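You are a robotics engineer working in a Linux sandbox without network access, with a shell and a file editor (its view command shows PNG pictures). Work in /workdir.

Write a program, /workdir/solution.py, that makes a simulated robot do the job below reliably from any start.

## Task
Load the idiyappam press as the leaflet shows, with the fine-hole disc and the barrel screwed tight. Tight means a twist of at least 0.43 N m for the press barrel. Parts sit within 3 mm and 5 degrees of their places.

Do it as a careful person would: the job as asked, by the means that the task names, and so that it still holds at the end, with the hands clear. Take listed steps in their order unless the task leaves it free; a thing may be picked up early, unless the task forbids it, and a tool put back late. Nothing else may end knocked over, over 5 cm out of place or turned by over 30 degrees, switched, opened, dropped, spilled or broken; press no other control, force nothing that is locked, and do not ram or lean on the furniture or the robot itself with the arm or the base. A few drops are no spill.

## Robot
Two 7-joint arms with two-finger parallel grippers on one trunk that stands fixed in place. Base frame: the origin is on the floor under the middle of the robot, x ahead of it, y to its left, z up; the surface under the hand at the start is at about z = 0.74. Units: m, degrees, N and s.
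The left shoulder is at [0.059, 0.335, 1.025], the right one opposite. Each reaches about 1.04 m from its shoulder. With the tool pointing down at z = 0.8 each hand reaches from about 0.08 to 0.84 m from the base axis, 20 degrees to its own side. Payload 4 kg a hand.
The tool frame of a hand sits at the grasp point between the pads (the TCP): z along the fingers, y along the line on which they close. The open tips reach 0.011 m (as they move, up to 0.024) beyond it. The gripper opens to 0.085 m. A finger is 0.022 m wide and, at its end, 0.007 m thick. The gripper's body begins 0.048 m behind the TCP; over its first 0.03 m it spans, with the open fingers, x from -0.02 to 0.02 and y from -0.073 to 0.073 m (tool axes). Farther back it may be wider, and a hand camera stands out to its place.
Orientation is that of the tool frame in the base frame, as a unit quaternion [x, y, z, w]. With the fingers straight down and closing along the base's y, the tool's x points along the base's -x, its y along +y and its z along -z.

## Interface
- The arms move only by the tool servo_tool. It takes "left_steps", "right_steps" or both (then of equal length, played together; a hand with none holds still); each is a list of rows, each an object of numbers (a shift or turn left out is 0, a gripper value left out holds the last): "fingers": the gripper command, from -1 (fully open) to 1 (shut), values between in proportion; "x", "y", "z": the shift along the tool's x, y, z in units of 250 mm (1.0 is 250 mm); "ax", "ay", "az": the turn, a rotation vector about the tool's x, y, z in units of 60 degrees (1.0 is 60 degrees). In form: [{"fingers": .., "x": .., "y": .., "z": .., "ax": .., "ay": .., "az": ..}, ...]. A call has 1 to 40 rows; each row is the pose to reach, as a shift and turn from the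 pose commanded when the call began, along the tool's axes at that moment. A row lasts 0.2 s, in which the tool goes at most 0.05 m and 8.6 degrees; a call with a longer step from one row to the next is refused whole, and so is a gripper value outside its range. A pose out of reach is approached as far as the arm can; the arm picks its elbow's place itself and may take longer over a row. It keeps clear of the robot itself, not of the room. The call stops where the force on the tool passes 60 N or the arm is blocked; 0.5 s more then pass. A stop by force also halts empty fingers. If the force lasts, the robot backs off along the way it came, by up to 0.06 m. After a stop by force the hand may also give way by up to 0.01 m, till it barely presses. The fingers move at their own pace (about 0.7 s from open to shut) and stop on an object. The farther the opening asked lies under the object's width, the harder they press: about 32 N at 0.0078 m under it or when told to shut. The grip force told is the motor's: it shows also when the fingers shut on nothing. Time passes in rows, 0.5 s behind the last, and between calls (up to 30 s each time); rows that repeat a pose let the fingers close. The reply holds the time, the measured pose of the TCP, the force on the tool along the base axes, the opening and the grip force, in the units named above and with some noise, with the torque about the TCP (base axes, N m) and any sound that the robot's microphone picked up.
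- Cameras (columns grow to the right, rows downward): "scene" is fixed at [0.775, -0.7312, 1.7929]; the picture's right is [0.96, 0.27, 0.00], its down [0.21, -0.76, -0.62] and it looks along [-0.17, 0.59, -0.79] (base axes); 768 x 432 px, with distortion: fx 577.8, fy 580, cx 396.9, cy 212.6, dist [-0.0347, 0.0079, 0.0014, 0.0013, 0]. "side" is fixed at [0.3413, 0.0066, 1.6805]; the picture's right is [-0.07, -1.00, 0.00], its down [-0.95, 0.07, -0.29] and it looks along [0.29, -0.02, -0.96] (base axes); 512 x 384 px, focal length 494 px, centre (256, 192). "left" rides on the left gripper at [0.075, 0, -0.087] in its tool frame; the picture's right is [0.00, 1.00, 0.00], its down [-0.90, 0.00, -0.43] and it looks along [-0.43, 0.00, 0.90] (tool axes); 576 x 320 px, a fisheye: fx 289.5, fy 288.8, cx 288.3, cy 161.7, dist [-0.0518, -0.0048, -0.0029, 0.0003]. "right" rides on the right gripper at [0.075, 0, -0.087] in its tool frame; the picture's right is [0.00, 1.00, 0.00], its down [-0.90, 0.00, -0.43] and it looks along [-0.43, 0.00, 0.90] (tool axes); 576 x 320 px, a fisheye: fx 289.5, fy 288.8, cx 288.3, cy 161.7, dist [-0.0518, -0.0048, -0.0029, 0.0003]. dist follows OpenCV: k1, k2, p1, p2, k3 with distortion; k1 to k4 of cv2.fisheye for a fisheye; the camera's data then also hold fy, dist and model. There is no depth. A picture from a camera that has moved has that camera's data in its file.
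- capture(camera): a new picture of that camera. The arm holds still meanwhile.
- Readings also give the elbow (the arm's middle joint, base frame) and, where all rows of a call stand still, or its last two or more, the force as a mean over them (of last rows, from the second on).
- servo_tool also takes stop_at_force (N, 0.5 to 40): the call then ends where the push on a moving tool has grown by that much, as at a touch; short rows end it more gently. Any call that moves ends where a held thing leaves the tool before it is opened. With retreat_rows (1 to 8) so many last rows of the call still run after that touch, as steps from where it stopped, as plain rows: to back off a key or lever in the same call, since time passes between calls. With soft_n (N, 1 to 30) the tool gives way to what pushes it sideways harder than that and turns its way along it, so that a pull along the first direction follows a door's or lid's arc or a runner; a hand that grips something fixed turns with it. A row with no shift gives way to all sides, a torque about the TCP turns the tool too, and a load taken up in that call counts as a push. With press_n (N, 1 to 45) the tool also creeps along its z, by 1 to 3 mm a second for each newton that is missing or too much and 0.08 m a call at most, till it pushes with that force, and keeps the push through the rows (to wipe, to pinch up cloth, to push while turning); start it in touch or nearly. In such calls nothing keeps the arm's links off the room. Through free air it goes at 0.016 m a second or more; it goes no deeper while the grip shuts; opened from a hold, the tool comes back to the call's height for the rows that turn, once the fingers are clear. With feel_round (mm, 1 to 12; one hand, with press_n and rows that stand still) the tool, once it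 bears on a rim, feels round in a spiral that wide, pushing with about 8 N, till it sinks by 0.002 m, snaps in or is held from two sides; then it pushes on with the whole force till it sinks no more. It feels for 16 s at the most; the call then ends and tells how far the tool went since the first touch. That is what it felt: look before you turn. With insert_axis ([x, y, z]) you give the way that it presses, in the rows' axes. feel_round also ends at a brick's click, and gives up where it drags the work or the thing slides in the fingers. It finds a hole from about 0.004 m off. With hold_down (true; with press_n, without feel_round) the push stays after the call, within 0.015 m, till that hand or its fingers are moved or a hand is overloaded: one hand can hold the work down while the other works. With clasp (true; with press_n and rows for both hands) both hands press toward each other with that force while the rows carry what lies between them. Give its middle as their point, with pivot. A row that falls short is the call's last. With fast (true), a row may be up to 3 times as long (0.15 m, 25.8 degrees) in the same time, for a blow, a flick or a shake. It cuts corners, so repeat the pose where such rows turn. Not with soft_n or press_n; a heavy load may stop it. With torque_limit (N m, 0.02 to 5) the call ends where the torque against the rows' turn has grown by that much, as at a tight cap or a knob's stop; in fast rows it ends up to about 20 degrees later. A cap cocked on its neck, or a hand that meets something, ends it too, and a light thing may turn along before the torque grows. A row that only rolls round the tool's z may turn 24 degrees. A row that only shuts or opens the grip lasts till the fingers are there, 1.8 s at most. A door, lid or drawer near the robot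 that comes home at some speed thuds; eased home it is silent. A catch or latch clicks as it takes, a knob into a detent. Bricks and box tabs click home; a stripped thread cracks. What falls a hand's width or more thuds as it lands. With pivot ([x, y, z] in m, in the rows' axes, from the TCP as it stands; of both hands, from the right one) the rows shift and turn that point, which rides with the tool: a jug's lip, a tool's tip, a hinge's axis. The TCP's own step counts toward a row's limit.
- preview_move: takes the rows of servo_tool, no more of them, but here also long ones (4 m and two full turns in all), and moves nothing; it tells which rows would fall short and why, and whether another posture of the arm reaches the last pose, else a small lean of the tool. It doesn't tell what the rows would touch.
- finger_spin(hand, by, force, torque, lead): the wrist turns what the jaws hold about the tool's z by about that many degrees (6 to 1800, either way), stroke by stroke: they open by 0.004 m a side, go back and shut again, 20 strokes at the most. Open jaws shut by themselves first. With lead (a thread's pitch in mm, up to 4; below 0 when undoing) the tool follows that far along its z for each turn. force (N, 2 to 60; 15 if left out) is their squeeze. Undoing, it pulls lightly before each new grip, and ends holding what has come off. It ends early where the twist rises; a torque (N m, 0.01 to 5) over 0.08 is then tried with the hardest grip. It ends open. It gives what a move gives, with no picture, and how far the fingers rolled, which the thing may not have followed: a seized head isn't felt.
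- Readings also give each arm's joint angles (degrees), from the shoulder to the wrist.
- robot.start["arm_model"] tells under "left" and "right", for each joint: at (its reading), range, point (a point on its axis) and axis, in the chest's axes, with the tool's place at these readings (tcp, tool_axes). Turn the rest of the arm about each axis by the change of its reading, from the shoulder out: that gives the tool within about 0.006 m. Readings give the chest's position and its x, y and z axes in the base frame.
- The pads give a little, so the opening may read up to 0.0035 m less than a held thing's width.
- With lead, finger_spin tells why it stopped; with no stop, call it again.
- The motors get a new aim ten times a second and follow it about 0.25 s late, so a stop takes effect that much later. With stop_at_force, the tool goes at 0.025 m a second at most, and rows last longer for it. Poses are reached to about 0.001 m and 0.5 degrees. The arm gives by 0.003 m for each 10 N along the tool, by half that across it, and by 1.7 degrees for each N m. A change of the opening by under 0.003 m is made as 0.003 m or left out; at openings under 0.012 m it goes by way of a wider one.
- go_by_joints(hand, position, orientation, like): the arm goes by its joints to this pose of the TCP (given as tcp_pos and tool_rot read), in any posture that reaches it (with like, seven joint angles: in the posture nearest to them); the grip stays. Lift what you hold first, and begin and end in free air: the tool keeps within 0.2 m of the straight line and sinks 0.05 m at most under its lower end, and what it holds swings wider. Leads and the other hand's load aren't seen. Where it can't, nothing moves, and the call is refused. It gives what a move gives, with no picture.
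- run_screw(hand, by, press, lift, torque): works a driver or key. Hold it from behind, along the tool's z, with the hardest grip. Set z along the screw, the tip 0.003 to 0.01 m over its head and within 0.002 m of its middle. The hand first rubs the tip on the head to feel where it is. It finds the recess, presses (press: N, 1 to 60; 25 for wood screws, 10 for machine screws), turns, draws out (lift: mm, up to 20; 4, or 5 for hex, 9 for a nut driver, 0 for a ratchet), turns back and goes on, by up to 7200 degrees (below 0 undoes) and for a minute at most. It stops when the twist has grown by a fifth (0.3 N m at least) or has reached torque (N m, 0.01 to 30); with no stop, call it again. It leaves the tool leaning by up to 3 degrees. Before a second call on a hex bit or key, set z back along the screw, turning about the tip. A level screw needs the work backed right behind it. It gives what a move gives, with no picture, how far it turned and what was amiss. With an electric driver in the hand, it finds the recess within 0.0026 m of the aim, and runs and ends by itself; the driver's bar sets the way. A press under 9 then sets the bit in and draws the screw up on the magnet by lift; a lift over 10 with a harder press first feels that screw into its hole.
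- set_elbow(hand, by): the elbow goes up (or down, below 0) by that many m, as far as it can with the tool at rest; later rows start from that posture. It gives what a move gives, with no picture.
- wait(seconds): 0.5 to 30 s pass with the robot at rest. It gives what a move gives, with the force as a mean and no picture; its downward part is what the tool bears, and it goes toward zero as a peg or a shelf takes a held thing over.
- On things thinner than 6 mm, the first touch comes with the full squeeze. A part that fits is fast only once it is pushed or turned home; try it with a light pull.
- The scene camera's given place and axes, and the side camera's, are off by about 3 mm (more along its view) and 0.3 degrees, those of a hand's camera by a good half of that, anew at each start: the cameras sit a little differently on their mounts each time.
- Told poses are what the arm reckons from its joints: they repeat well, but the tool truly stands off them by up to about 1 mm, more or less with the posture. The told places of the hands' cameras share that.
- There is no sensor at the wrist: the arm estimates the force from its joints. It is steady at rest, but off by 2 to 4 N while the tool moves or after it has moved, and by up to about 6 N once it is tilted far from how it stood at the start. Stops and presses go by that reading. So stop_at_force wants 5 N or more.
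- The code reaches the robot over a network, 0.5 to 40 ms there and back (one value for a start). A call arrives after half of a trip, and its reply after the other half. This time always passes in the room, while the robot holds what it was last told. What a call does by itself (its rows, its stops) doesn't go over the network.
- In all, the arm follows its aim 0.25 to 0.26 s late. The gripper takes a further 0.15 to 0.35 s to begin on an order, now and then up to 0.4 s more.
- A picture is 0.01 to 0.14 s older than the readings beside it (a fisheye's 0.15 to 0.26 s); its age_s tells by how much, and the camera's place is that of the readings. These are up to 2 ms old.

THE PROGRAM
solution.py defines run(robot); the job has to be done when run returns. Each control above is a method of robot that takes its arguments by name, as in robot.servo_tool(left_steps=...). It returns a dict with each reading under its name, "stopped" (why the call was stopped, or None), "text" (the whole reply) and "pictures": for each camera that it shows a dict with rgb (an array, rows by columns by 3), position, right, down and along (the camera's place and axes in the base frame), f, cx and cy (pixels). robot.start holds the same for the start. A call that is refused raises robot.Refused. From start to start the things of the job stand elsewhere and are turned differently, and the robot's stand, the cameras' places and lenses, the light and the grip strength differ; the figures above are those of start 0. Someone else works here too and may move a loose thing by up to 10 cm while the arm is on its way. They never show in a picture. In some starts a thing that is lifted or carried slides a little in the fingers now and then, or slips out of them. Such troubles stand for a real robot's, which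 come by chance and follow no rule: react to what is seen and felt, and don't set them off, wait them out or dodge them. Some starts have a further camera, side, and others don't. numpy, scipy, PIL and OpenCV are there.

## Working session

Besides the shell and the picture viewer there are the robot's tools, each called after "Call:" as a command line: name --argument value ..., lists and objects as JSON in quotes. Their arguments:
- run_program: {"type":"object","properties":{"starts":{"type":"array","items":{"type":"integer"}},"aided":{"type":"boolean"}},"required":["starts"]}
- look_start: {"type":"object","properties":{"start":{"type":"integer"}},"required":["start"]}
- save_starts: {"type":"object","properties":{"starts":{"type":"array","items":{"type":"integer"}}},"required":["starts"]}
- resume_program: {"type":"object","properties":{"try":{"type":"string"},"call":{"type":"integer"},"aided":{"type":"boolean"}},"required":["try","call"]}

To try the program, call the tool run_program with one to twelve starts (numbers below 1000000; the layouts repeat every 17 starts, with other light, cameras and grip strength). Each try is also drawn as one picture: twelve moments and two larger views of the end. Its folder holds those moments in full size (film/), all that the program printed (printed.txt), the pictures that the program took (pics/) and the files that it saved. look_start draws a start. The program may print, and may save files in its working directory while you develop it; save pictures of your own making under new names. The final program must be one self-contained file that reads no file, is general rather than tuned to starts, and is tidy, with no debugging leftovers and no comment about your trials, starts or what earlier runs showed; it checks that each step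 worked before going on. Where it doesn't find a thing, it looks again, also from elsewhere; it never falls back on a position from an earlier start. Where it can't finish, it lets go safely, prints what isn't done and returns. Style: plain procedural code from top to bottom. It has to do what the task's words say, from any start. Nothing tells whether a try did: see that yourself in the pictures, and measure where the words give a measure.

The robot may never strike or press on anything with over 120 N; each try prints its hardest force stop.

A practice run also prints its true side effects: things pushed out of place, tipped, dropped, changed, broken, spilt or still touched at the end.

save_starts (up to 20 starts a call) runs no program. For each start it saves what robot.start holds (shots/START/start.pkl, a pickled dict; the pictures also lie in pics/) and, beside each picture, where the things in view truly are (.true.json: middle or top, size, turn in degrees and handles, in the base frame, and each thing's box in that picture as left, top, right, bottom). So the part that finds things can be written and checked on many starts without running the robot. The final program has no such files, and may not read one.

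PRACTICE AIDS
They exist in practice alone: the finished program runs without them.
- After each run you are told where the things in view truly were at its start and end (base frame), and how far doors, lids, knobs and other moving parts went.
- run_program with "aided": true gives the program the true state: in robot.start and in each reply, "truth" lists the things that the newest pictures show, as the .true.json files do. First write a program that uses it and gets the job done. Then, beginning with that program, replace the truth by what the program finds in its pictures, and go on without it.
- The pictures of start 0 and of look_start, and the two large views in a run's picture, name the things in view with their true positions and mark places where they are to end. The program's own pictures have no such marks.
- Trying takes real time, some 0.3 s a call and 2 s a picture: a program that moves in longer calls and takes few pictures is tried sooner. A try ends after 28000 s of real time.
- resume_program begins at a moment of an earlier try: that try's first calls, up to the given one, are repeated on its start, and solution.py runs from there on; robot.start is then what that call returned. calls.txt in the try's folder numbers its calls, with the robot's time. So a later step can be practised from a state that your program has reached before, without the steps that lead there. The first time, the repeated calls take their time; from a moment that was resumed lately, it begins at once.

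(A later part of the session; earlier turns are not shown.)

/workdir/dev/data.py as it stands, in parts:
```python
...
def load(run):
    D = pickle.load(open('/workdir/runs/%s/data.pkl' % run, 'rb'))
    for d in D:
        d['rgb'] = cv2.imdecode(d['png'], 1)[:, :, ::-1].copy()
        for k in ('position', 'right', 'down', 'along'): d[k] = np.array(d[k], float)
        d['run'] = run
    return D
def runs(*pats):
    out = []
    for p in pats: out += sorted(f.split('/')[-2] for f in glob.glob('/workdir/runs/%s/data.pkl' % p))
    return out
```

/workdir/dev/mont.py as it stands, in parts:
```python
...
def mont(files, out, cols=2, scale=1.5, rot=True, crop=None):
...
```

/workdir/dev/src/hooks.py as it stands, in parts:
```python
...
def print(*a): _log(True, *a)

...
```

View /workdir/v/a.png

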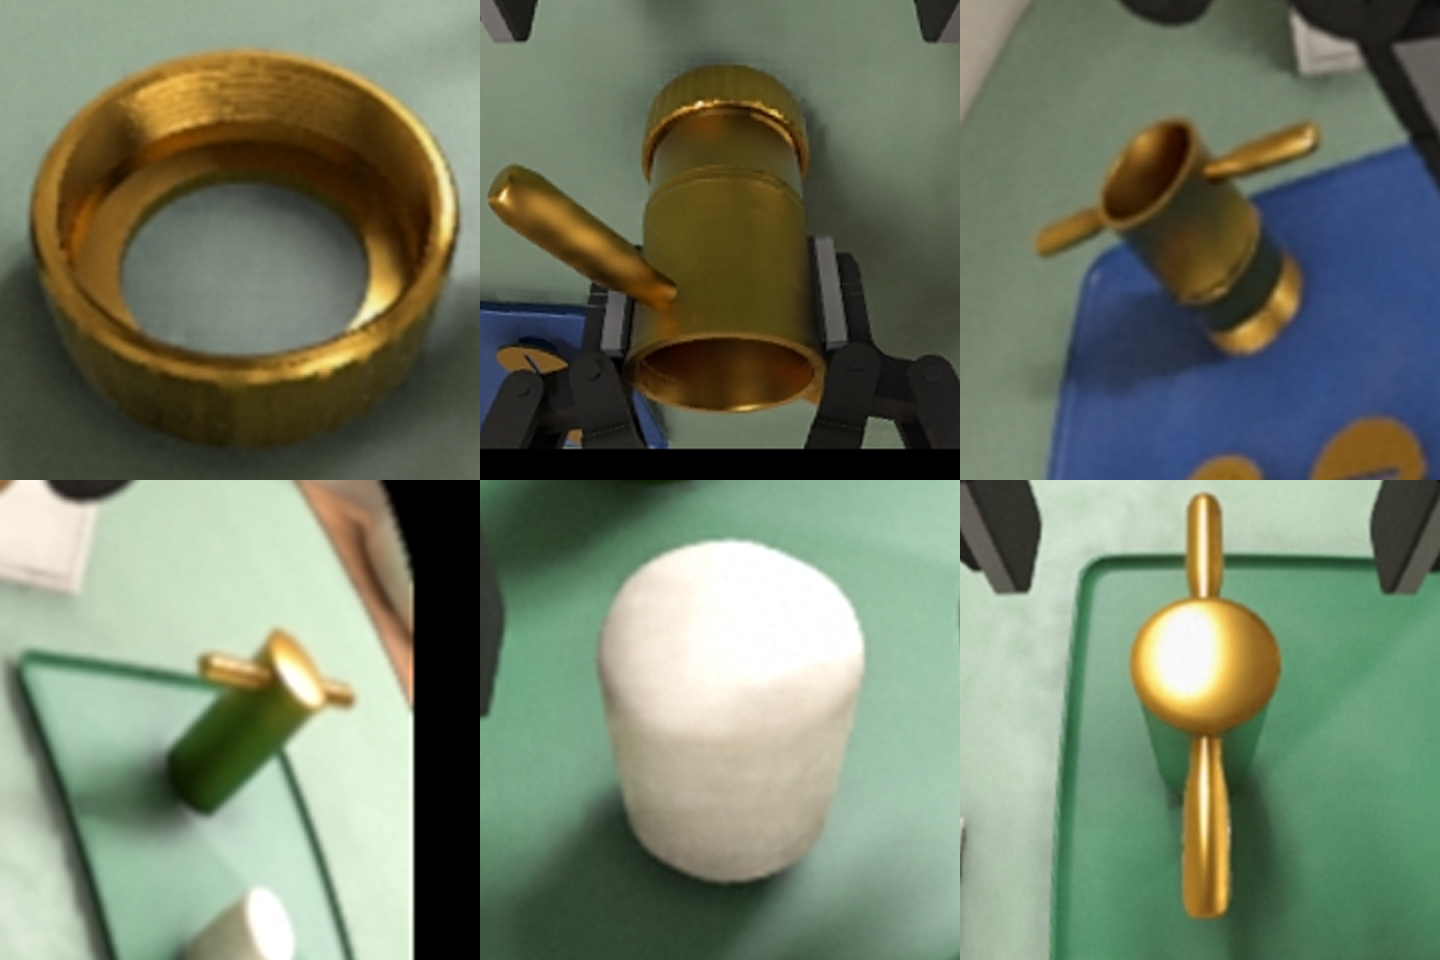

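```bash
cd /workdir; ls; ls dev dev/src; cat dev/src/motion.py; cat dev/src/hooks.py
```

```text
dev
pics
runs
shots
solution.py
start0
v
dev:
base.py
cam.py
data.py
g1.py
g2.py
last.sh
lay.py
mont.py
src

dev/src:
aided1.py
aided2.py
exp.py
hooks.py
motion.py
import numpy as np
import cv2
from scipy.spatial.transform import Rotation

DOWN = np.diag([-1.0, 1.0, -1.0])
SHOULDER = {'left': np.array([0.059, 0.335, 1.025]), 'right': np.array([0.059, -0.335, 1.025])}
SIDE = {'left': 1, 'right': -1}
WRIST_TO_TCP = 0.3095
REACH = 0.722
OPEN = 0.085
now = {'aim': {}}


def heading(degrees):
    return np.array([np.cos(np.radians(degrees)), np.sin(np.radians(degrees))])


def bearing(v):
    return np.degrees(np.arctan2(v[1], v[0]))


def nearest(angle, wanted, period=360.0):
    return wanted + (angle - wanted + period / 2) % period - period / 2


def pose_of(xy, z, yaw, lean=(0.0, 0.0)):
    return np.array([xy[0], xy[1], z, yaw, lean[0], lean[1]], float)


def axes_of(pose):
    lean = Rotation.from_rotvec([pose[5], -pose[4], 0.0], degrees=True)
    return (lean * Rotation.from_euler('z', pose[3], degrees=True)).as_matrix() @ DOWN


def reading(hand, name):
    return np.array(now['reply'][hand + '_' + name], float)


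def measured(hand):
    axes = Rotation.from_quat(reading(hand, 'tool_rot')).as_matrix()
    out = axes[:2, 2]
    lean = np.degrees(np.arctan2(np.linalg.norm(out), -axes[2, 2])) * out / (np.linalg.norm(out) + 1e-12)
    flat = axes_of(pose_of((0, 0), 0, 0, lean)) @ DOWN
    yaw = bearing((flat.T @ axes @ DOWN)[:2, 0])
    place = reading(hand, 'tcp_pos')
    return pose_of(place, place[2], nearest(yaw, now['aim'][hand][3]), lean)


def tip_length(gap):
    return np.sqrt(0.057 ** 2 - (gap / 2 - 0.0055) ** 2) - 0.0324


def in_reach(hand, pose, way=None):
    pose = pose.copy()
    out = pose[:2] - SHOULDER[hand][:2]
    way = out / np.linalg.norm(out) if way is None else way * np.sign(way @ out)
    for _ in range(70):
        if np.linalg.norm(pose[:3] - WRIST_TO_TCP * axes_of(pose)[:, 2] - SHOULDER[hand]) < REACH:
            break
        pose[4:] += 0.5 * way
    return pose


def play(hand, poses, gap=None, **options):
    start = now['aim'][hand]
    back = axes_of(start).T
    rows = []
    for pose in poses:
        if np.allclose(pose[4:], start[4:]):
            turn = np.array([0.0, 0.0, start[3] - pose[3]])
        else:
            turn = Rotation.from_matrix(back @ axes_of(pose)).as_rotvec(degrees=True)
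        values = np.r_[back @ (pose[:3] - start[:3]) / 0.25, turn / 60]
        rows.append(dict(zip(('x', 'y', 'z', 'ax', 'ay', 'az'), values.tolist())))
        if gap is not None:
            rows[-1]['fingers'] = float(np.clip(1 - 2 * gap / OPEN, -1, 1))
    now['reply'] = now['robot'].servo_tool(**{hand + '_steps': rows}, **options)
    now['aim'][hand] = poses[-1].copy()
    if now['reply']['stopped']:
        now['aim'][hand] = measured(hand)
    return not now['reply']['stopped']


def glide(hand, goal, speed=0.2, gap=None, spin=40.0, **options):
    start = now['aim'][hand].copy()
    change = goal - start
    if not np.allclose(change[[0, 1, 2, 4, 5]], 0):
        spin = min(spin, 40.0)
    seconds = max(np.linalg.norm(change[:3]) / speed, (abs(change[3]) + np.linalg.norm(change[4:])) / spin)
    count = max(1, int(np.ceil(seconds / 0.2)))
    poses = [start + change * (i + 1) / count for i in range(count)] + [goal]
    most = 40 if np.allclose(change[4:], 0) else 20
    for first in range(0, len(poses), most):
        if not play(hand, poses[first:first + most], gap, **options):
            return False
    return True


def move(hand, goal, speed=0.2, gap=None, **options):
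    for _ in range(3):
        if not glide(hand, goal, speed, gap, **options):
            return False
        actual = measured(hand)
        if np.linalg.norm((actual - goal)[:3]) < 0.0016 and np.abs(actual - goal)[3:].max() < 1.2:
            return True
        now['aim'][hand] = actual
    return np.linalg.norm((actual - goal)[:3]) < 0.004


def shifted(hand, dz=0.0, dyaw=0.0):
    return now['aim'][hand] + [0, 0, dz, dyaw, 0, 0]


def fingers(hand, gap):
    play(hand, [now['aim'][hand]] * 3, gap)
    return float(reading(hand, 'finger_gap'))


def rest(seconds=0.5):
    now['reply'] = now['robot'].wait(seconds=seconds)


def snap(hand):
    return now['robot'].capture(camera=hand)['pictures'][hand]


def take_posture(hand, pose):
    like = [-13.0, 31.0, -49.0, 82.0, 23.0, 79.0, 143.0]
    now['reply'] = now['robot'].go_by_joints(
        hand=hand, position=pose[:3].tolist(), like=like,
        orientation=Rotation.from_matrix(axes_of(pose)).as_quat().tolist())
    now['aim'][hand] = pose.copy()
    now['aim'][hand] = measured(hand)

# ---------------------------------------------------------------- development hooks
import pickle
np.set_printoptions(suppress=True, linewidth=250, precision=4)
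DATA = []
TRUTH = {}
NAMES = {'press ring': 'ring', 'fine-hole disc': 'disc', 'press barrel': 'barrel', 'dough roll': 'dough', 'press plunger': 'plunger'}
_play, _snap = play, snap

FULL = []
_print = print
def _log(loud, *a):
    FULL.append(' '.join(map(str, a)))
    if loud: _print(*a)
def print(*a): _log(True, *a)

def _truth(r):
    out = {}
    for t in r.get('truth') or []:
        out[NAMES.get(t['name'], t['name'])] = t
    TRUTH.update(out)
    return out

def play(hand, poses, gap=None, **options):
    ok = _play(hand, poses, gap, **options)
    r = now['reply']
    _truth(r)
    snd = [l for l in r['text'].split('\n') if not l.startswith(('clock', 'left_', 'right_', 'chest', 'left joints', 'right joints', 'stopped'))]
    m = measured(hand)
    _log(bool(snd) or bool(r['stopped'] and 'as was asked' not in r['stopped']), '  %6.1f' % r['clock'], hand[0].upper(), 'aim', poses[-1][:3], np.round(poses[-1][3:], 1), 'err', np.round((m - poses[-1])[:3] * 1000, 1), np.round((m - poses[-1])[3:], 1),
          'gap', r[hand + '_finger_gap'], r[hand + '_grip_force'], 'F', r[hand + '_contact_force'], 'Mz', r[hand + '_moment'][2], 'j7', r[hand + '_joint angles'][6], options or '', ('STOP ' + r['stopped'][:110]) if r['stopped'] else '', snd or '')
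    return ok

def snap(hand, tag=''):
    import sys
    r = now['robot'].capture(camera=hand)
    pic = r['pictures'][hand]
    tr = _truth(r)
    d = {k: v for k, v in pic.items() if k != 'rgb'}
    d['png'] = cv2.imencode('.png', np.ascontiguousarray(pic['rgb'][:, :, ::-1]))[1]
    f = sys._getframe(1)
    d.update(truth=tr, all_truth=dict(TRUTH), hand=hand, tag=tag or now.get('tag', ''), where=f.f_code.co_name + '/' + f.f_back.f_code.co_name, pose=measured(hand), gap=float(reading(hand, 'finger_gap')), clock=now['reply']['clock'])
    DATA.append(d)
    pic['index'] = len(DATA) - 1
    return pic

def _dump():
    open('full.txt', 'w').write('\n'.join(FULL) + '\n')
    pickle.dump(DATA, open('data.pkl', 'wb'))
```

```bash
cd /workdir; cat dev/src/aided1.py; cat dev/data.py; cat dev/cam.py; cat dev/mont.py
```

```text
SPOT = np.array([0.45, 0.0])
PART = {'ring': dict(top=0.762, grasp=0.7635, open=0.085, shut=0.0, width=0.0576),
        'disc': dict(top=0.758, grasp=0.7745, open=0.070, shut=0.044, width=0.049),
        'barrel': dict(top=0.839, grasp=0.822, open=0.080, shut=0.0, width=0.050),
        'dough': dict(top=0.796, grasp=0.801, open=0.070, shut=0.031, width=0.028),
        'plunger': dict(top=0.846, grasp=0.829, open=0.075, shut=0.0, width=0.042)}

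def T(part): return np.array(TRUTH[part]['centre'])

def look(hand, tag, *parts):
    pic = snap(hand, tag)
    m = measured(hand)
    print('LOOK', len(DATA) - 1, tag, ' | '.join('%s %s yaw %s tilt %s tool %s' % (p, T(p), TRUTH[p]['yaw'], TRUTH[p]['tilt'], np.round(axes_of(m).T @ (T(p) - m[:3]) * 1000, 1)) for p in parts if p in TRUTH))

def grasp_yaw(hand, part):
    if part == 'barrel': return nearest(TRUTH[part]['yaw'], 90, 180) - 30
    if part == 'plunger': return nearest(TRUTH[part]['yaw'], -90, 180)
    if part == 'disc': return nearest(TRUTH[part]['yaw'], 90, 180)
    return 30 * SIDE[hand]

def pick(hand, part):
    P = PART[part]
    for attempt in range(4):
        xy = T(part)[:2]; yaw = grasp_yaw(hand, part)
        way = heading(yaw + 90) if part in ('barrel', 'plunger') else None
        a = now['aim'][hand]
        high = max(0.89, P['top'] + 0.06)
        if a[2] < 0.88 and np.linalg.norm(a[:2] - xy) > 0.01: move(hand, in_reach(hand, pose_of(a, 0.89, a[3])))
        if attempt == 0:
            move(hand, in_reach(hand, pose_of(xy, high, yaw), way), gap=P['open'])
            look(hand, 'high ' + part, part)
        for k in range(4):
            xy = T(part)[:2]; yaw = grasp_yaw(hand, part)
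            move(hand, in_reach(hand, pose_of(xy, P['top'] + 0.035, yaw), way), gap=P['open'])
            look(hand, 'hover ' + part, part)
            if np.linalg.norm(T(part)[:2] - xy) < 0.003: break
            print('!!! MOVED', part)
        ok = move(hand, in_reach(hand, pose_of(xy, P['grasp'], yaw), way), stop_at_force=10)
        look(hand, 'grasp ' + part, part)
        if not ok or np.linalg.norm(T(part)[:2] - xy) > 0.003:
            print('!!! MOVED LATE', part)
            move(hand, in_reach(hand, pose_of(xy, P['top'] + 0.035, yaw), way))
            continue
        gap = fingers(hand, P['shut'])
        look(hand, 'shut ' + part, part)
        return True
    raise RuntimeError('pick')

def carry(hand, part, xy, z, yaw=None, speed=0.1):
    a = now['aim'][hand]
    ok = move(hand, in_reach(hand, pose_of(xy, z, a[3] if yaw is None else yaw)), speed)
    look(hand, 'held ' + part, part)
    if not ok or reading(hand, 'finger_gap') < PART[part]['width'] - 0.004:
        rest(2); look(hand, 'lost ' + part, part)
        raise RuntimeError('!!! LOST ' + part)

def over(hand, part, target, z, yaw=None):
    for k in range(3):
        d = T(target)[:2] - T(part)[:2]
        if k and np.linalg.norm(d) < 0.0011: break
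        if np.linalg.norm(d) > 0.13: raise RuntimeError('!!! far')
        carry(hand, part, measured(hand)[:2] + d, z, yaw)

def job():
    take_posture('left', pose_of((0.55, 0.17), 1.0, 0))
    take_posture('right', pose_of((0.55, -0.17), 1.0, 0))
    rest()
    look('left', 'survey', *PART); look('right', 'survey', *PART)
    hand = 'left' if T('ring')[1] > 0 else 'right'
    other = 'right' if hand == 'left' else 'left'
    move(other, pose_of((0.42, 0.3 * SIDE[other]), 0.98, 0))
    pick(hand, 'ring')
    carry(hand, 'ring', now['aim'][hand], 0.785)
    carry(hand, 'ring', SPOT, 0.785)
    carry(hand, 'ring', SPOT, 0.772)
    glide(hand, shifted(hand, -0.015), 0.01, stop_at_force=5)
    fingers(hand, OPEN)
    move(hand, shifted(hand, 0.04)); look(hand, 'placed ring', 'ring')
    move(hand, pose_of(SPOT, 0.9, now['aim'][hand][3]))
    if hand == 'right': move('right', pose_of((0.42, -0.3), 0.98, 0))
    hand = 'left'
    pick(hand, 'disc')
    carry(hand, 'disc', now['aim'][hand], 0.797)
    carry(hand, 'disc', SPOT + [0.0, 0.03], 0.797)
    over(hand, 'disc', 'ring', 0.792)
    glide(hand, shifted(hand, -0.015), 0.005, stop_at_force=5)
    look(hand, 'down disc', 'disc', 'ring')
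    fingers(hand, 0.056)
    move(hand, shifted(hand, 0.02)); look(hand, 'placed disc', 'disc', 'ring')
    pick(hand, 'barrel')
    carry(hand, 'barrel', now['aim'][hand], 0.852)
    carry(hand, 'barrel', SPOT + [0.03, 0.06], 0.852)
    carry(hand, 'barrel', SPOT + [0.0, 0.0], 0.852, now['aim'][hand][3] + 180)
    over(hand, 'barrel', 'ring', 0.847)
    glide(hand, shifted(hand, -0.025), 0.01, stop_at_force=6)
    look(hand, 'down barrel', 'barrel', 'ring')
    for stroke in range(7):
        if stroke:
            fingers(hand, 0.07)
            m = measured(hand); now['aim'][hand] = m
            move(hand, pose_of(m, 0.875, m[3]))
            yaw = nearest(TRUTH['barrel']['yaw'] - 30, 240, 180)
            move(hand, pose_of(m, 0.875, yaw), spin=110)
            look(hand, 'stroke', 'barrel', 'ring')
            yaw = nearest(TRUTH['barrel']['yaw'] - 30, yaw, 180)
            move(hand, pose_of(T('barrel'), 0.875, yaw))
            move(hand, pose_of(T('barrel'), 0.818, yaw), 0.05, stop_at_force=10)
            fingers(hand, 0)
        goal = now['aim'][hand].copy(); goal[3] = 60
        glide(hand, goal, spin=60, press_n=20)
        look(hand, 'turned', 'barrel', 'ring')
    fingers(hand, 0.07)
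    m = measured(hand); now['aim'][hand] = m
    move(hand, pose_of(m, 0.875, m[3]))
    yaw = nearest(TRUTH['barrel']['yaw'] - 35, 265, 180)
    move(hand, pose_of(T('barrel'), 0.875, yaw), spin=110)
    move(hand, pose_of(T('barrel'), 0.822, yaw), 0.05, stop_at_force=10)
    fingers(hand, 0)
    goal = now['aim'][hand].copy(); goal[3] = 265
    glide(hand, goal)
    look(hand, 'ready', 'barrel', 'ring')
    ring = T('ring')[:2]; way = heading(80)
    move('right', pose_of((0.44, -0.2), 0.93, -100), gap=OPEN)
    move('right', pose_of(ring - 0.09 * way, 0.80, -100, 65 * way))
    look('right', 'holder far', 'ring')
    move('right', pose_of(ring - 0.05 * way, 0.762, -100, 65 * way), 0.05)
    look('right', 'holder near', 'ring')
    move('right', pose_of(ring - 0.005 * way, 0.762, -100, 65 * way), stop_at_force=10)
    print(reading('right', 'joint angles'), reading('right', 'elbow'))
    fingers('right', 0)
    rest(1)
    base = reading('left', 'moment')[2], reading('right', 'moment')[2]
    for k in range(20):
        play(hand, [shifted(hand, 0, -2.5)] * 3)
        tw = reading('left', 'moment')[2] - base[0], base[1] - reading('right', 'moment')[2]
        print('twist', np.round(tw, 2), reading('right', 'finger_gap'), TRUTH['barrel']['yaw'], TRUTH['ring']['yaw'])
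        if min(tw) > 0.85: break
    look(hand, 'tight', 'barrel', 'ring')
    glide(hand, shifted(hand, 0, 5))
    fingers(hand, 0.062)
    move(hand, shifted(hand, 0.09), 0.1)
    fingers('right', OPEN)
    move('right', pose_of(ring - 0.05 * way, 0.765, -100, 65 * way), 0.05)
    move('right', pose_of(ring - 0.09 * way, 0.80, -100, 65 * way))
    look(hand, 'after tight', 'barrel', 'ring')
    move('left', shifted('left', 0.03)); move('left', shifted('left', 0, -170), spin=110)
    move('left', pose_of((0.42, 0.3), 0.98, 90))
    move('right', pose_of((0.44, -0.2), 0.93, -100))
    hand = 'right'
    pick(hand, 'dough')
    carry(hand, 'dough', now['aim'][hand], 0.82)
    carry(hand, 'dough', SPOT + [0.09, -0.09], 0.82)
    carry(hand, 'dough', SPOT + [0.09, -0.09], 0.915)
    carry(hand, 'dough', SPOT, 0.915)
    over(hand, 'dough', 'barrel', 0.906)
    glide(hand, pose_of(now['aim'][hand], 0.866, now['aim'][hand][3]), 0.02, stop_at_force=5)
    look(hand, 'down dough', 'barrel', 'dough')
    fingers(hand, 0.05)
    rest(1)
    move(hand, shifted(hand, 0.04)); look(hand, 'placed dough', 'barrel', 'dough')
    move(hand, shifted(hand, 0.06)); look(hand, 'placed dough', 'barrel', 'dough')
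    pick(hand, 'plunger')
    carry(hand, 'plunger', now['aim'][hand], 0.848)
    yaw = nearest(TRUTH['barrel']['yaw'], -90, 180)
    carry(hand, 'plunger', SPOT + [0.11, -0.07], 0.848)
    carry(hand, 'plunger', SPOT + [0.11, -0.07], 0.945, yaw)
    carry(hand, 'plunger', SPOT, 0.945)
    over(hand, 'plunger', 'barrel', 0.935)
    glide(hand, pose_of(now['aim'][hand], 0.880, now['aim'][hand][3]), 0.015, stop_at_force=5)
    look(hand, 'down plunger', 'barrel', 'plunger', 'dough')
    fingers(hand, 0.06)
    move(hand, shifted(hand, 0.06)); look(hand, 'placed plunger', *PART)
    move(hand, pose_of((0.42, -0.25), 1.0, 0))

def run(robot):
    now['robot'] = robot; now['reply'] = robot.start
    _truth(robot.start)
    try:
        job()
    except Exception as e:
        import traceback; traceback.print_exc(); print('FAILED', e)
    _dump()
import pickle, cv2, numpy as np, glob
def load(run):
    D = pickle.load(open('/workdir/runs/%s/data.pkl' % run, 'rb'))
    for d in D:
        d['rgb'] = cv2.imdecode(d['png'], 1)[:, :, ::-1].copy()
        for k in ('position', 'right', 'down', 'along'): d[k] = np.array(d[k], float)
        d['run'] = run
    return D
def runs(*pats):
    out = []
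    for p in pats: out += sorted(f.split('/')[-2] for f in glob.glob('/workdir/runs/%s/data.pkl' % p))
    return out
import json, cv2, numpy as np
def load(path):
    d=json.load(open(path[:-4]+'.json'))
    for k in ('position','right','down','along'): d[k]=np.array(d[k])
    d['rgb']=cv2.imread(path)[:,:,::-1].copy()
    return d
def project(c,P):
    P=np.asarray(P,float)-c['position']
    x,y,z=P@c['right'],P@c['down'],P@c['along']
    m=c.get('model')
    if m=='fisheye':
        r=np.hypot(x,y)+1e-12; th=np.arctan2(r,z); k=c['dist']; t2=th*th
        s=th*(1+t2*(k[0]+t2*(k[1]+t2*(k[2]+t2*k[3]))))/r
        u,v=x*s,y*s
    else:
        u,v=x/z,y/z
        if m:
            k1,k2,p1,p2,k3=c['dist']; r2=u*u+v*v; g=1+r2*(k1+r2*(k2+r2*k3))
            u,v=u*g+2*p1*u*v+p2*(r2+2*u*u), v*g+p1*(r2+2*v*v)+2*p2*u*v
    return np.stack([c['f']*u+c['cx'],c.get('fy',c['f'])*v+c['cy']],-1)
def circ(c,r,z,n=120):
    a=np.linspace(0,2*np.pi,n,endpoint=False)
    return np.stack([c[0]+r*np.cos(a),c[1]+r*np.sin(a),np.full(n,z)],-1)
def zoom(c,centre,half,curves,sc=6,rot=True):
    u=project(c,centre); x0,y0=int(u[0]-half),int(u[1]-half)
    M=np.array([[sc,0,-x0*sc+sc/2-.5],[0,sc,-y0*sc+sc/2-.5]],float)
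    im=cv2.warpAffine(c['rgb'][:,:,::-1].copy(),M,(2*half*sc,2*half*sc),flags=cv2.INTER_CUBIC)
    for i,P in enumerate(curves):
        q=project(c,P)*sc+M[:,2]
        col=[(0,0,255),(255,0,255),(255,255,0),(0,255,0),(255,255,255),(0,255,255)][i%6]
        for p in q: cv2.circle(im,(int(round(p[0])),int(round(p[1]))),1,col,-1)
    return im[::-1,::-1].copy() if rot else im
def rays(c,uv):
    uv=np.asarray(uv,float)
    u=(uv[...,0]-c['cx'])/c['f']; v=(uv[...,1]-c['cy'])/c.get('fy',c['f'])
    m=c.get('model')
    if m=='fisheye':
        rd=np.hypot(u,v)+1e-12; th=rd.copy(); k=c['dist']
        for _ in range(12):
            t2=th*th; th=rd/(1+t2*(k[0]+t2*(k[1]+t2*(k[2]+t2*k[3]))))
        x,y,z=u/rd*np.sin(th),v/rd*np.sin(th),np.cos(th)
    else:
        x,y=u.copy(),v.copy()
        if m:
            k1,k2,p1,p2,k3=c['dist']
            for _ in range(8):
                r2=x*x+y*y; g=1+r2*(k1+r2*(k2+r2*k3))
                x,y=(u-2*p1*x*y-p2*(r2+2*x*x))/g,(v-p1*(r2+2*y*y)-2*p2*x*y)/g
        z=np.ones_like(x)
    return x[...,None]*c['right']+y[...,None]*c['down']+z[...,None]*c['along']
def onplane(c,uv,z):
    d=rays(c,uv); return c['position']+d*((z-c['position'][2])/d[...,2])[...,None]
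def ortho(c,z,x0=0.1,x1=1.0,y0=-0.6,y1=0.6,res=0.003):
    X,Y=np.meshgrid(np.arange(x1,x0,-res),np.arange(y1,y0,-res),indexing='ij')
    uv=project(c,np.stack([X,Y,np.full_like(X,z)],-1)).astype(np.float32)
    return cv2.remap(c['rgb'],uv[...,0],uv[...,1],cv2.INTER_LINEAR)
import sys, cv2, numpy as np, os
def mont(files, out, cols=2, scale=1.5, rot=True, crop=None):
    ims=[]
    for f in files:
        im=cv2.imread(f) if isinstance(f,str) else f
        if crop: im=im[crop[1]:crop[3],crop[0]:crop[2]]
        if rot: im=im[::-1,::-1]
        im=cv2.resize(im,None,fx=scale,fy=scale,interpolation=cv2.INTER_CUBIC)
        if isinstance(f,str): cv2.putText(im,os.path.basename(f),(5,18),0,0.6,(0,0,255),2)
        ims.append(im)
    h=max(i.shape[0] for i in ims); w=max(i.shape[1] for i in ims)
    ims=[cv2.copyMakeBorder(i,0,h-i.shape[0],0,w-i.shape[1],0) for i in ims]
    while len(ims)%cols: ims.append(np.zeros_like(ims[0]))
    cv2.imwrite(out,np.vstack([np.hstack(ims[i:i+cols]) for i in range(0,len(ims),cols)]))
if __name__=='__main__':
    mont(sys.argv[4:],sys.argv[1],int(sys.argv[2]),float(sys.argv[3]))
```

```bash
cd /workdir/dev; python -c "
import data, mont, numpy as np
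np.set_printoptions(suppress=True, precision=3, linewidth=200)
print(data.runs('013*','014*','016*','017*','018*'))
D=data.load('014_start0')
for i,d in enumerate(D): print(i,d['hand'],d['tag'],d['pose'],round(d['gap'],3))
print(D[0]['all_truth'])
print({k:v for k,v in D[0].items() if k not in('rgb','png','truth','all_truth')})
"
```

```text
['013_start0', '014_start0', '016_start0', '017_start1', '017_start10', '017_start14', '017_start2', '017_start3', '017_start4', '018_start10', '018_start11', '018_start12', '018_start13', '018_start15', '018_start16', '018_start21', '018_start5', '018_start6', '018_start7', '018_start8', '018_start9']
0 left survey [ 0.55   0.17   1.     0.229  0.229 -0.114] 0.085
1 right survey [ 0.55  -0.17   1.     0.    -0.115  0.   ] 0.085
2 left high ring [ 0.661  0.002  0.89  29.907 -0.221 -0.059] 0.085
3 left hover ring [ 0.66   0.002  0.797 29.907 -0.221 -0.059] 0.085
4 left grasp ring [ 0.66   0.002  0.764 29.907 -0.221 -0.059] 0.085
5 left shut ring [ 0.66   0.002  0.764 29.907 -0.251  0.052] 0.059
6 left held ring [ 0.66   0.002  0.785 29.796 -0.222 -0.059] 0.059
7 left held ring [ 0.449  0.001  0.785 29.796 -0.222 -0.059] 0.059
8 left held ring [ 0.449  0.001  0.772 29.907 -0.221 -0.059] 0.059
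9 left placed ring [ 0.449  0.001  0.805 29.907 -0.14   0.081] 0.085
10 left high disc [ 0.603  0.22   0.889 84.894 -0.099 -0.401] 0.07
11 left hover disc [ 0.603  0.219  0.792 84.732 -0.015 -0.324] 0.07
12 left grasp disc [ 0.603  0.219  0.774 84.732 -0.015 -0.324] 0.07
13 left shut disc [ 0.603  0.219  0.774 84.732 -0.015 -0.324] 0.049
14 left held disc [ 0.603  0.219  0.797 84.732 -0.015 -0.324] 0.049
15 left held disc [ 0.45   0.03   0.797 84.732 -0.015 -0.324] 0.049
16 left held disc [ 0.451  0.002  0.792 84.732 -0.015 -0.324] 0.049
17 left down disc [ 0.452  0.002  0.783 84.732 -0.015 -0.324] 0.049
18 left placed disc [ 0.452  0.001  0.803 84.732 -0.015 -0.324] 0.057
19 left high barrel [ 0.707  0.21   0.899 55.128  0.049  0.155] 0.081
20 left hover barrel [ 0.707  0.209  0.874 55.128  0.049  0.155] 0.081
21 left grasp barrel [ 0.707  0.21   0.822 55.128  0.049  0.155] 0.081
22 left shut barrel [ 0.707  0.21   0.822 55.128  0.102  0.053] 0.05
23 left held barrel [ 0.708  0.209  0.852 55.128  0.049  0.155] 0.05
24 left held barrel [ 0.48   0.059  0.852 55.128  0.102  0.053] 0.05
25 left held barrel [  0.451  -0.001   0.852 235.026   0.102   0.053] 0.05
26 left held barrel [  0.452   0.002   0.848 235.026   0.102   0.053] 0.05
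27 left held barrel [  0.452   0.002   0.847 235.026   0.102   0.053] 0.05
28 left down barrel [  0.452   0.002   0.831 235.026   0.102   0.053] 0.05
29 left turned [ 0.452 -0.001  0.819 59.902  0.114 -0.199] 0.049
30 left stroke [  0.452  -0.001   0.875 243.756  -0.097  -0.061] 0.071
31 left turned [ 0.452  0.001  0.815 60.001  0.     0.   ] 0.049
32 left stroke [  0.453   0.001   0.874 243.914  -0.219   0.134] 0.07
33 left turned [ 0.452  0.001  0.814 59.746 -0.042 -0.156] 0.049
34 left stroke [  0.452   0.001   0.874 244.011   0.061  -0.097] 0.07
35 left turned [ 0.452  0.001  0.813 60.257  0.099  0.058] 0.049
36 left stroke [  0.452   0.001   0.875 243.756   0.097   0.061] 0.07
37 left turned [ 0.453  0.001  0.812 60.001  0.015 -0.256] 0.049
38 left stroke [  0.453   0.001   0.875 243.756   0.195   0.121] 0.07
39 left turned [ 0.454  0.001  0.811 60.257 -0.182 -0.371] 0.049
40 left stroke [  0.454   0.      0.876 244.169   0.      0.   ] 0.07
41 left turned [ 0.454 -0.003  0.811 60.257 -0.083 -0.313] 0.049
42 left ready [  0.454  -0.002   0.821 264.57    0.092   0.239] 0.049
43 right holder far [  0.439  -0.092   0.799 -99.711  11.098  63.953] 0.085
44 right holder near [  0.445  -0.052   0.761 -99.711  11.098  63.953] 0.085
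45 left tight [  0.454  -0.002   0.821 253.419   0.184   0.137] 0.05
46 left after tight [  0.454  -0.003   0.912 257.087   0.179   0.143] 0.062
47 right high dough [  0.621  -0.193   0.889 -30.128  -0.03   -0.111] 0.07
48 right hover dough [  0.621  -0.192   0.831 -30.158   0.081  -0.141] 0.07
49 right grasp dough [  0.621  -0.192   0.801 -30.158   0.081  -0.141] 0.07
50 right shut dough [  0.621  -0.192   0.801 -30.158   0.081  -0.141] 0.037
51 right held dough [  0.621  -0.193   0.82  -30.158   0.081  -0.141] 0.037
52 right held dough [  0.54   -0.091   0.82  -30.158   0.081  -0.141] 0.037
53 right held dough [  0.54   -0.091   0.915 -30.158   0.111  -0.03 ] 0.037
54 right held dough [  0.45   -0.001   0.914 -30.158   0.081  -0.141] 0.037
55 right held dough [  0.282   0.187   0.905 -30.158   0.081  -0.141] 0.037
56 right held dough [  0.209   0.269   0.904 -30.269   0.329   1.217] 0.037
57 right lost dough [  0.209   0.269   0.904 -30.269   0.329   1.217] 0.037
{'ring': {'name': 'press ring', 'centre': [0.661, 0.002, 0.751], 'size': [0.059, 0.059, 0.022], 'yaw': -84.0, 'tilt': 0, 'foot_top_z': [0.74, 0.762]}, 'disc': {'name': 'fine-hole disc', 'centre': [0.603, 0.219, 0.757], 'size': [0.049, 0.049, 0.002], 'yaw': -95.0, 'tilt': 0, 'foot_top_z': [0.756, 0.758]}, 'dough': {'name': 'dough roll', 'centre': [0.621, -0.192, 0.77], 'size': [0.038, 0.038, 0.052], 'yaw': -91.0, 'tilt': 0, 'foot_top_z': [0.744, 0.796]}, 'plunger': {'name': 'press plunger', 'centre': [0.72, -0.233, 0.795], 'size': [0.145, 0.042, 0.102], 'yaw': -91.0, 'tilt': 0, 'foot_top_z': [0.744, 0.846]}, 'barrel': {'name': 'press barrel', 'centre': [0.707, 0.21, 0.791], 'size': [0.149, 0.05, 0.095], 'yaw': -95.0, 'tilt': 0, 'foot_top_z': [0.744, 0.839]}, 'star disc': {'name': 'star disc', 'centre': [0.609,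 0.289, 0.757], 'size': [0.049, 0.049, 0.002], 'yaw': -95.0, 'tilt': 0, 'foot_top_z': [0.756, 0.758]}, 'slot disc': {'name': 'slot disc', 'centre': [0.597, 0.149, 0.757], 'size': [0.049, 0.049, 0.002], 'yaw': -95.0, 'tilt': 0, 'foot_top_z': [0.756, 0.758]}, 'blue tray': {'name': 'blue tray', 'centre': [0.657, 0.214, 0.748], 'size': [0.24, 0.22, 0.016], 'yaw': -95.0, 'tilt': 0, 'foot_top_z': [0.74, 0.756]}, 'green tray': {'name': 'green tray', 'centre': [0.675, -0.232, 0.745], 'size': [0.22, 0.22, 0.011], 'yaw': -91.0, 'tilt': 0, 'foot_top_z': [0.74, 0.751]}, 'leaflet': {'name': 'leaflet', 'centre': [0.918, -0.028, 0.873], 'size': [0.42, 0.193, 0.265], 'yaw': -91.0, 'tilt': 0, 'foot_top_z': [0.74, 1.005]}}
{'position': array([0.475, 0.17 , 1.087]), 'right': array([-0.004,  1.   ,  0.   ]), 'down': array([0.901, 0.004, 0.434]), 'along': array([ 0.434,  0.002, -0.901]), 'f': 289.5, 'cx': 288.3, 'cy': 161.7, 'fy': 288.8, 'dist': array([-0.052, -0.005, -0.003,  0.   ]), 'model': 'fisheye', 'age_s': 0.22, 'hand': 'left', 'tag': 'survey', 'where': 'look/job', 'pose': array([ 0.55 ,  0.17 ,  1.   ,  0.229,  0.229, -0.114]), 'gap': 0.0852, 'clock': 4.7, 'run': '014_start0'}
```

View /workdir/start0/pics/000_scene.png

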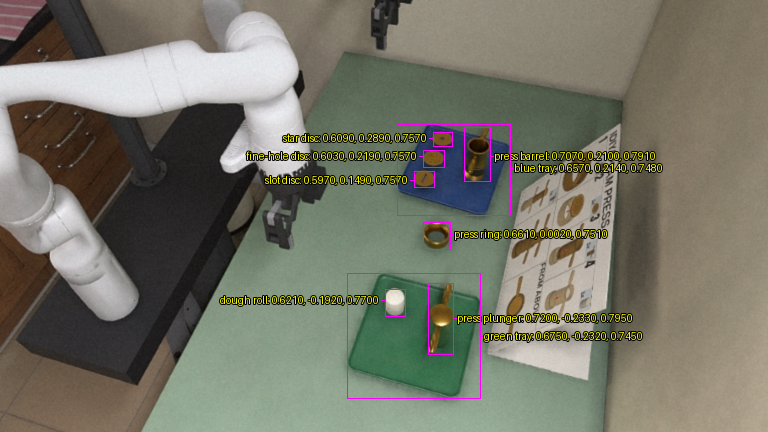

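```bash
cd /workdir/dev; python -c "
import data, mont, numpy as np, cv2
D=data.load('016_start0')
for i,d in enumerate(D): print(i,d['hand'],d['tag'],np.round(d['pose'],3)[:4],end=' | ')
def m(idx,out):
    ims=[]
    for i in idx:
        im=D[i]['rgb'][::-1,::-1,::-1].copy(); cv2.putText(im,'%d %s'%(i,D[i]['tag']),(5,18),0,0.6,(0,0,255),2); ims.append(im)
    mont.mont(ims,out,3,1.0,False)
m([0,1,2,3,4,6,9,10,11,12,14,16],'../v/a.png')
m([17,18,19,20,21,23,26,28,30,42,43,44],'../v/b.png')
"
```

```text
0 right shut dough [  0.621  -0.193   0.801 -30.158] | 1 right shut dough [  0.621  -0.193   0.801 -30.158] | 2 right shut dough [  0.621  -0.193   0.801 -30.158] | 3 right held dough [  0.621  -0.192   0.82  -30.158] | 4 right held dough [  0.54   -0.09    0.82  -30.158] | 5 right held dough [  0.54   -0.091   0.915 -30.158] | 6 right held dough [  0.449  -0.      0.915 -30.158] | 7 right held dough [ 4.5400e-01 -5.0000e-03  9.0600e-01 -3.0158e+01] | 8 right down dough [ 4.5400e-01 -5.0000e-03  8.6500e-01 -3.0158e+01] | 9 right placed dough [ 4.5500e-01 -5.0000e-03  9.0600e-01 -3.0158e+01] | 10 right placed dough [ 4.5400e-01 -5.0000e-03  9.6600e-01 -3.0158e+01] | 11 right inside [  0.519  -0.042   0.9   -29.796] | 12 right high plunger [  0.72   -0.233   0.905 -90.891] | 13 right hover plunger [  0.72   -0.233   0.881 -90.81 ] | 14 right grasp plunger [  0.72   -0.233   0.828 -90.81 ] | 15 right shut plunger [  0.72   -0.233   0.829 -90.81 ] | 16 right held plunger [  0.72   -0.232   0.847 -90.81 ] | 17 right held plunger [ 5.600e-01 -7.000e-02  8.480e-01 -9.081e+01] | 18 right held plunger [  0.56   -0.07    0.945 -66.999] | 19 right held plunger [ 4.4900e-01 -1.0000e-03  9.4500e-01 -6.7158e+01] | 20 right held plunger [ 4.5400e-01 -5.0000e-03  9.3500e-01 -6.7158e+01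] | 21 right held plunger [ 4.5400e-01 -5.0000e-03  9.3500e-01 -6.7158e+01] | 22 right down plunger [ 4.5400e-01 -4.0000e-03  8.8300e-01 -6.7158e+01] | 23 right placed plunger [ 4.5400e-01 -4.0000e-03  9.4300e-01 -6.7158e+01] | Traceback (most recent call last):
  File "<string>", line 11, in <module>
    m([17,18,19,20,21,23,26,28,30,42,43,44],'../v/b.png')
    ~^^^^^^^^^^^^^^^^^^^^^^^^^^^^^^^^^^^^^^^^^^^^^^^^^^^^
  File "<string>", line 8, in m
    im=D[i]['rgb'][::-1,::-1,::-1].copy(); cv2.putText(im,'%d %s'%(i,D[i]['tag']),(5,18),0,0.6,(0,0,255),2); ims.append(im)
       ~^^^
IndexError: list index out of range
```

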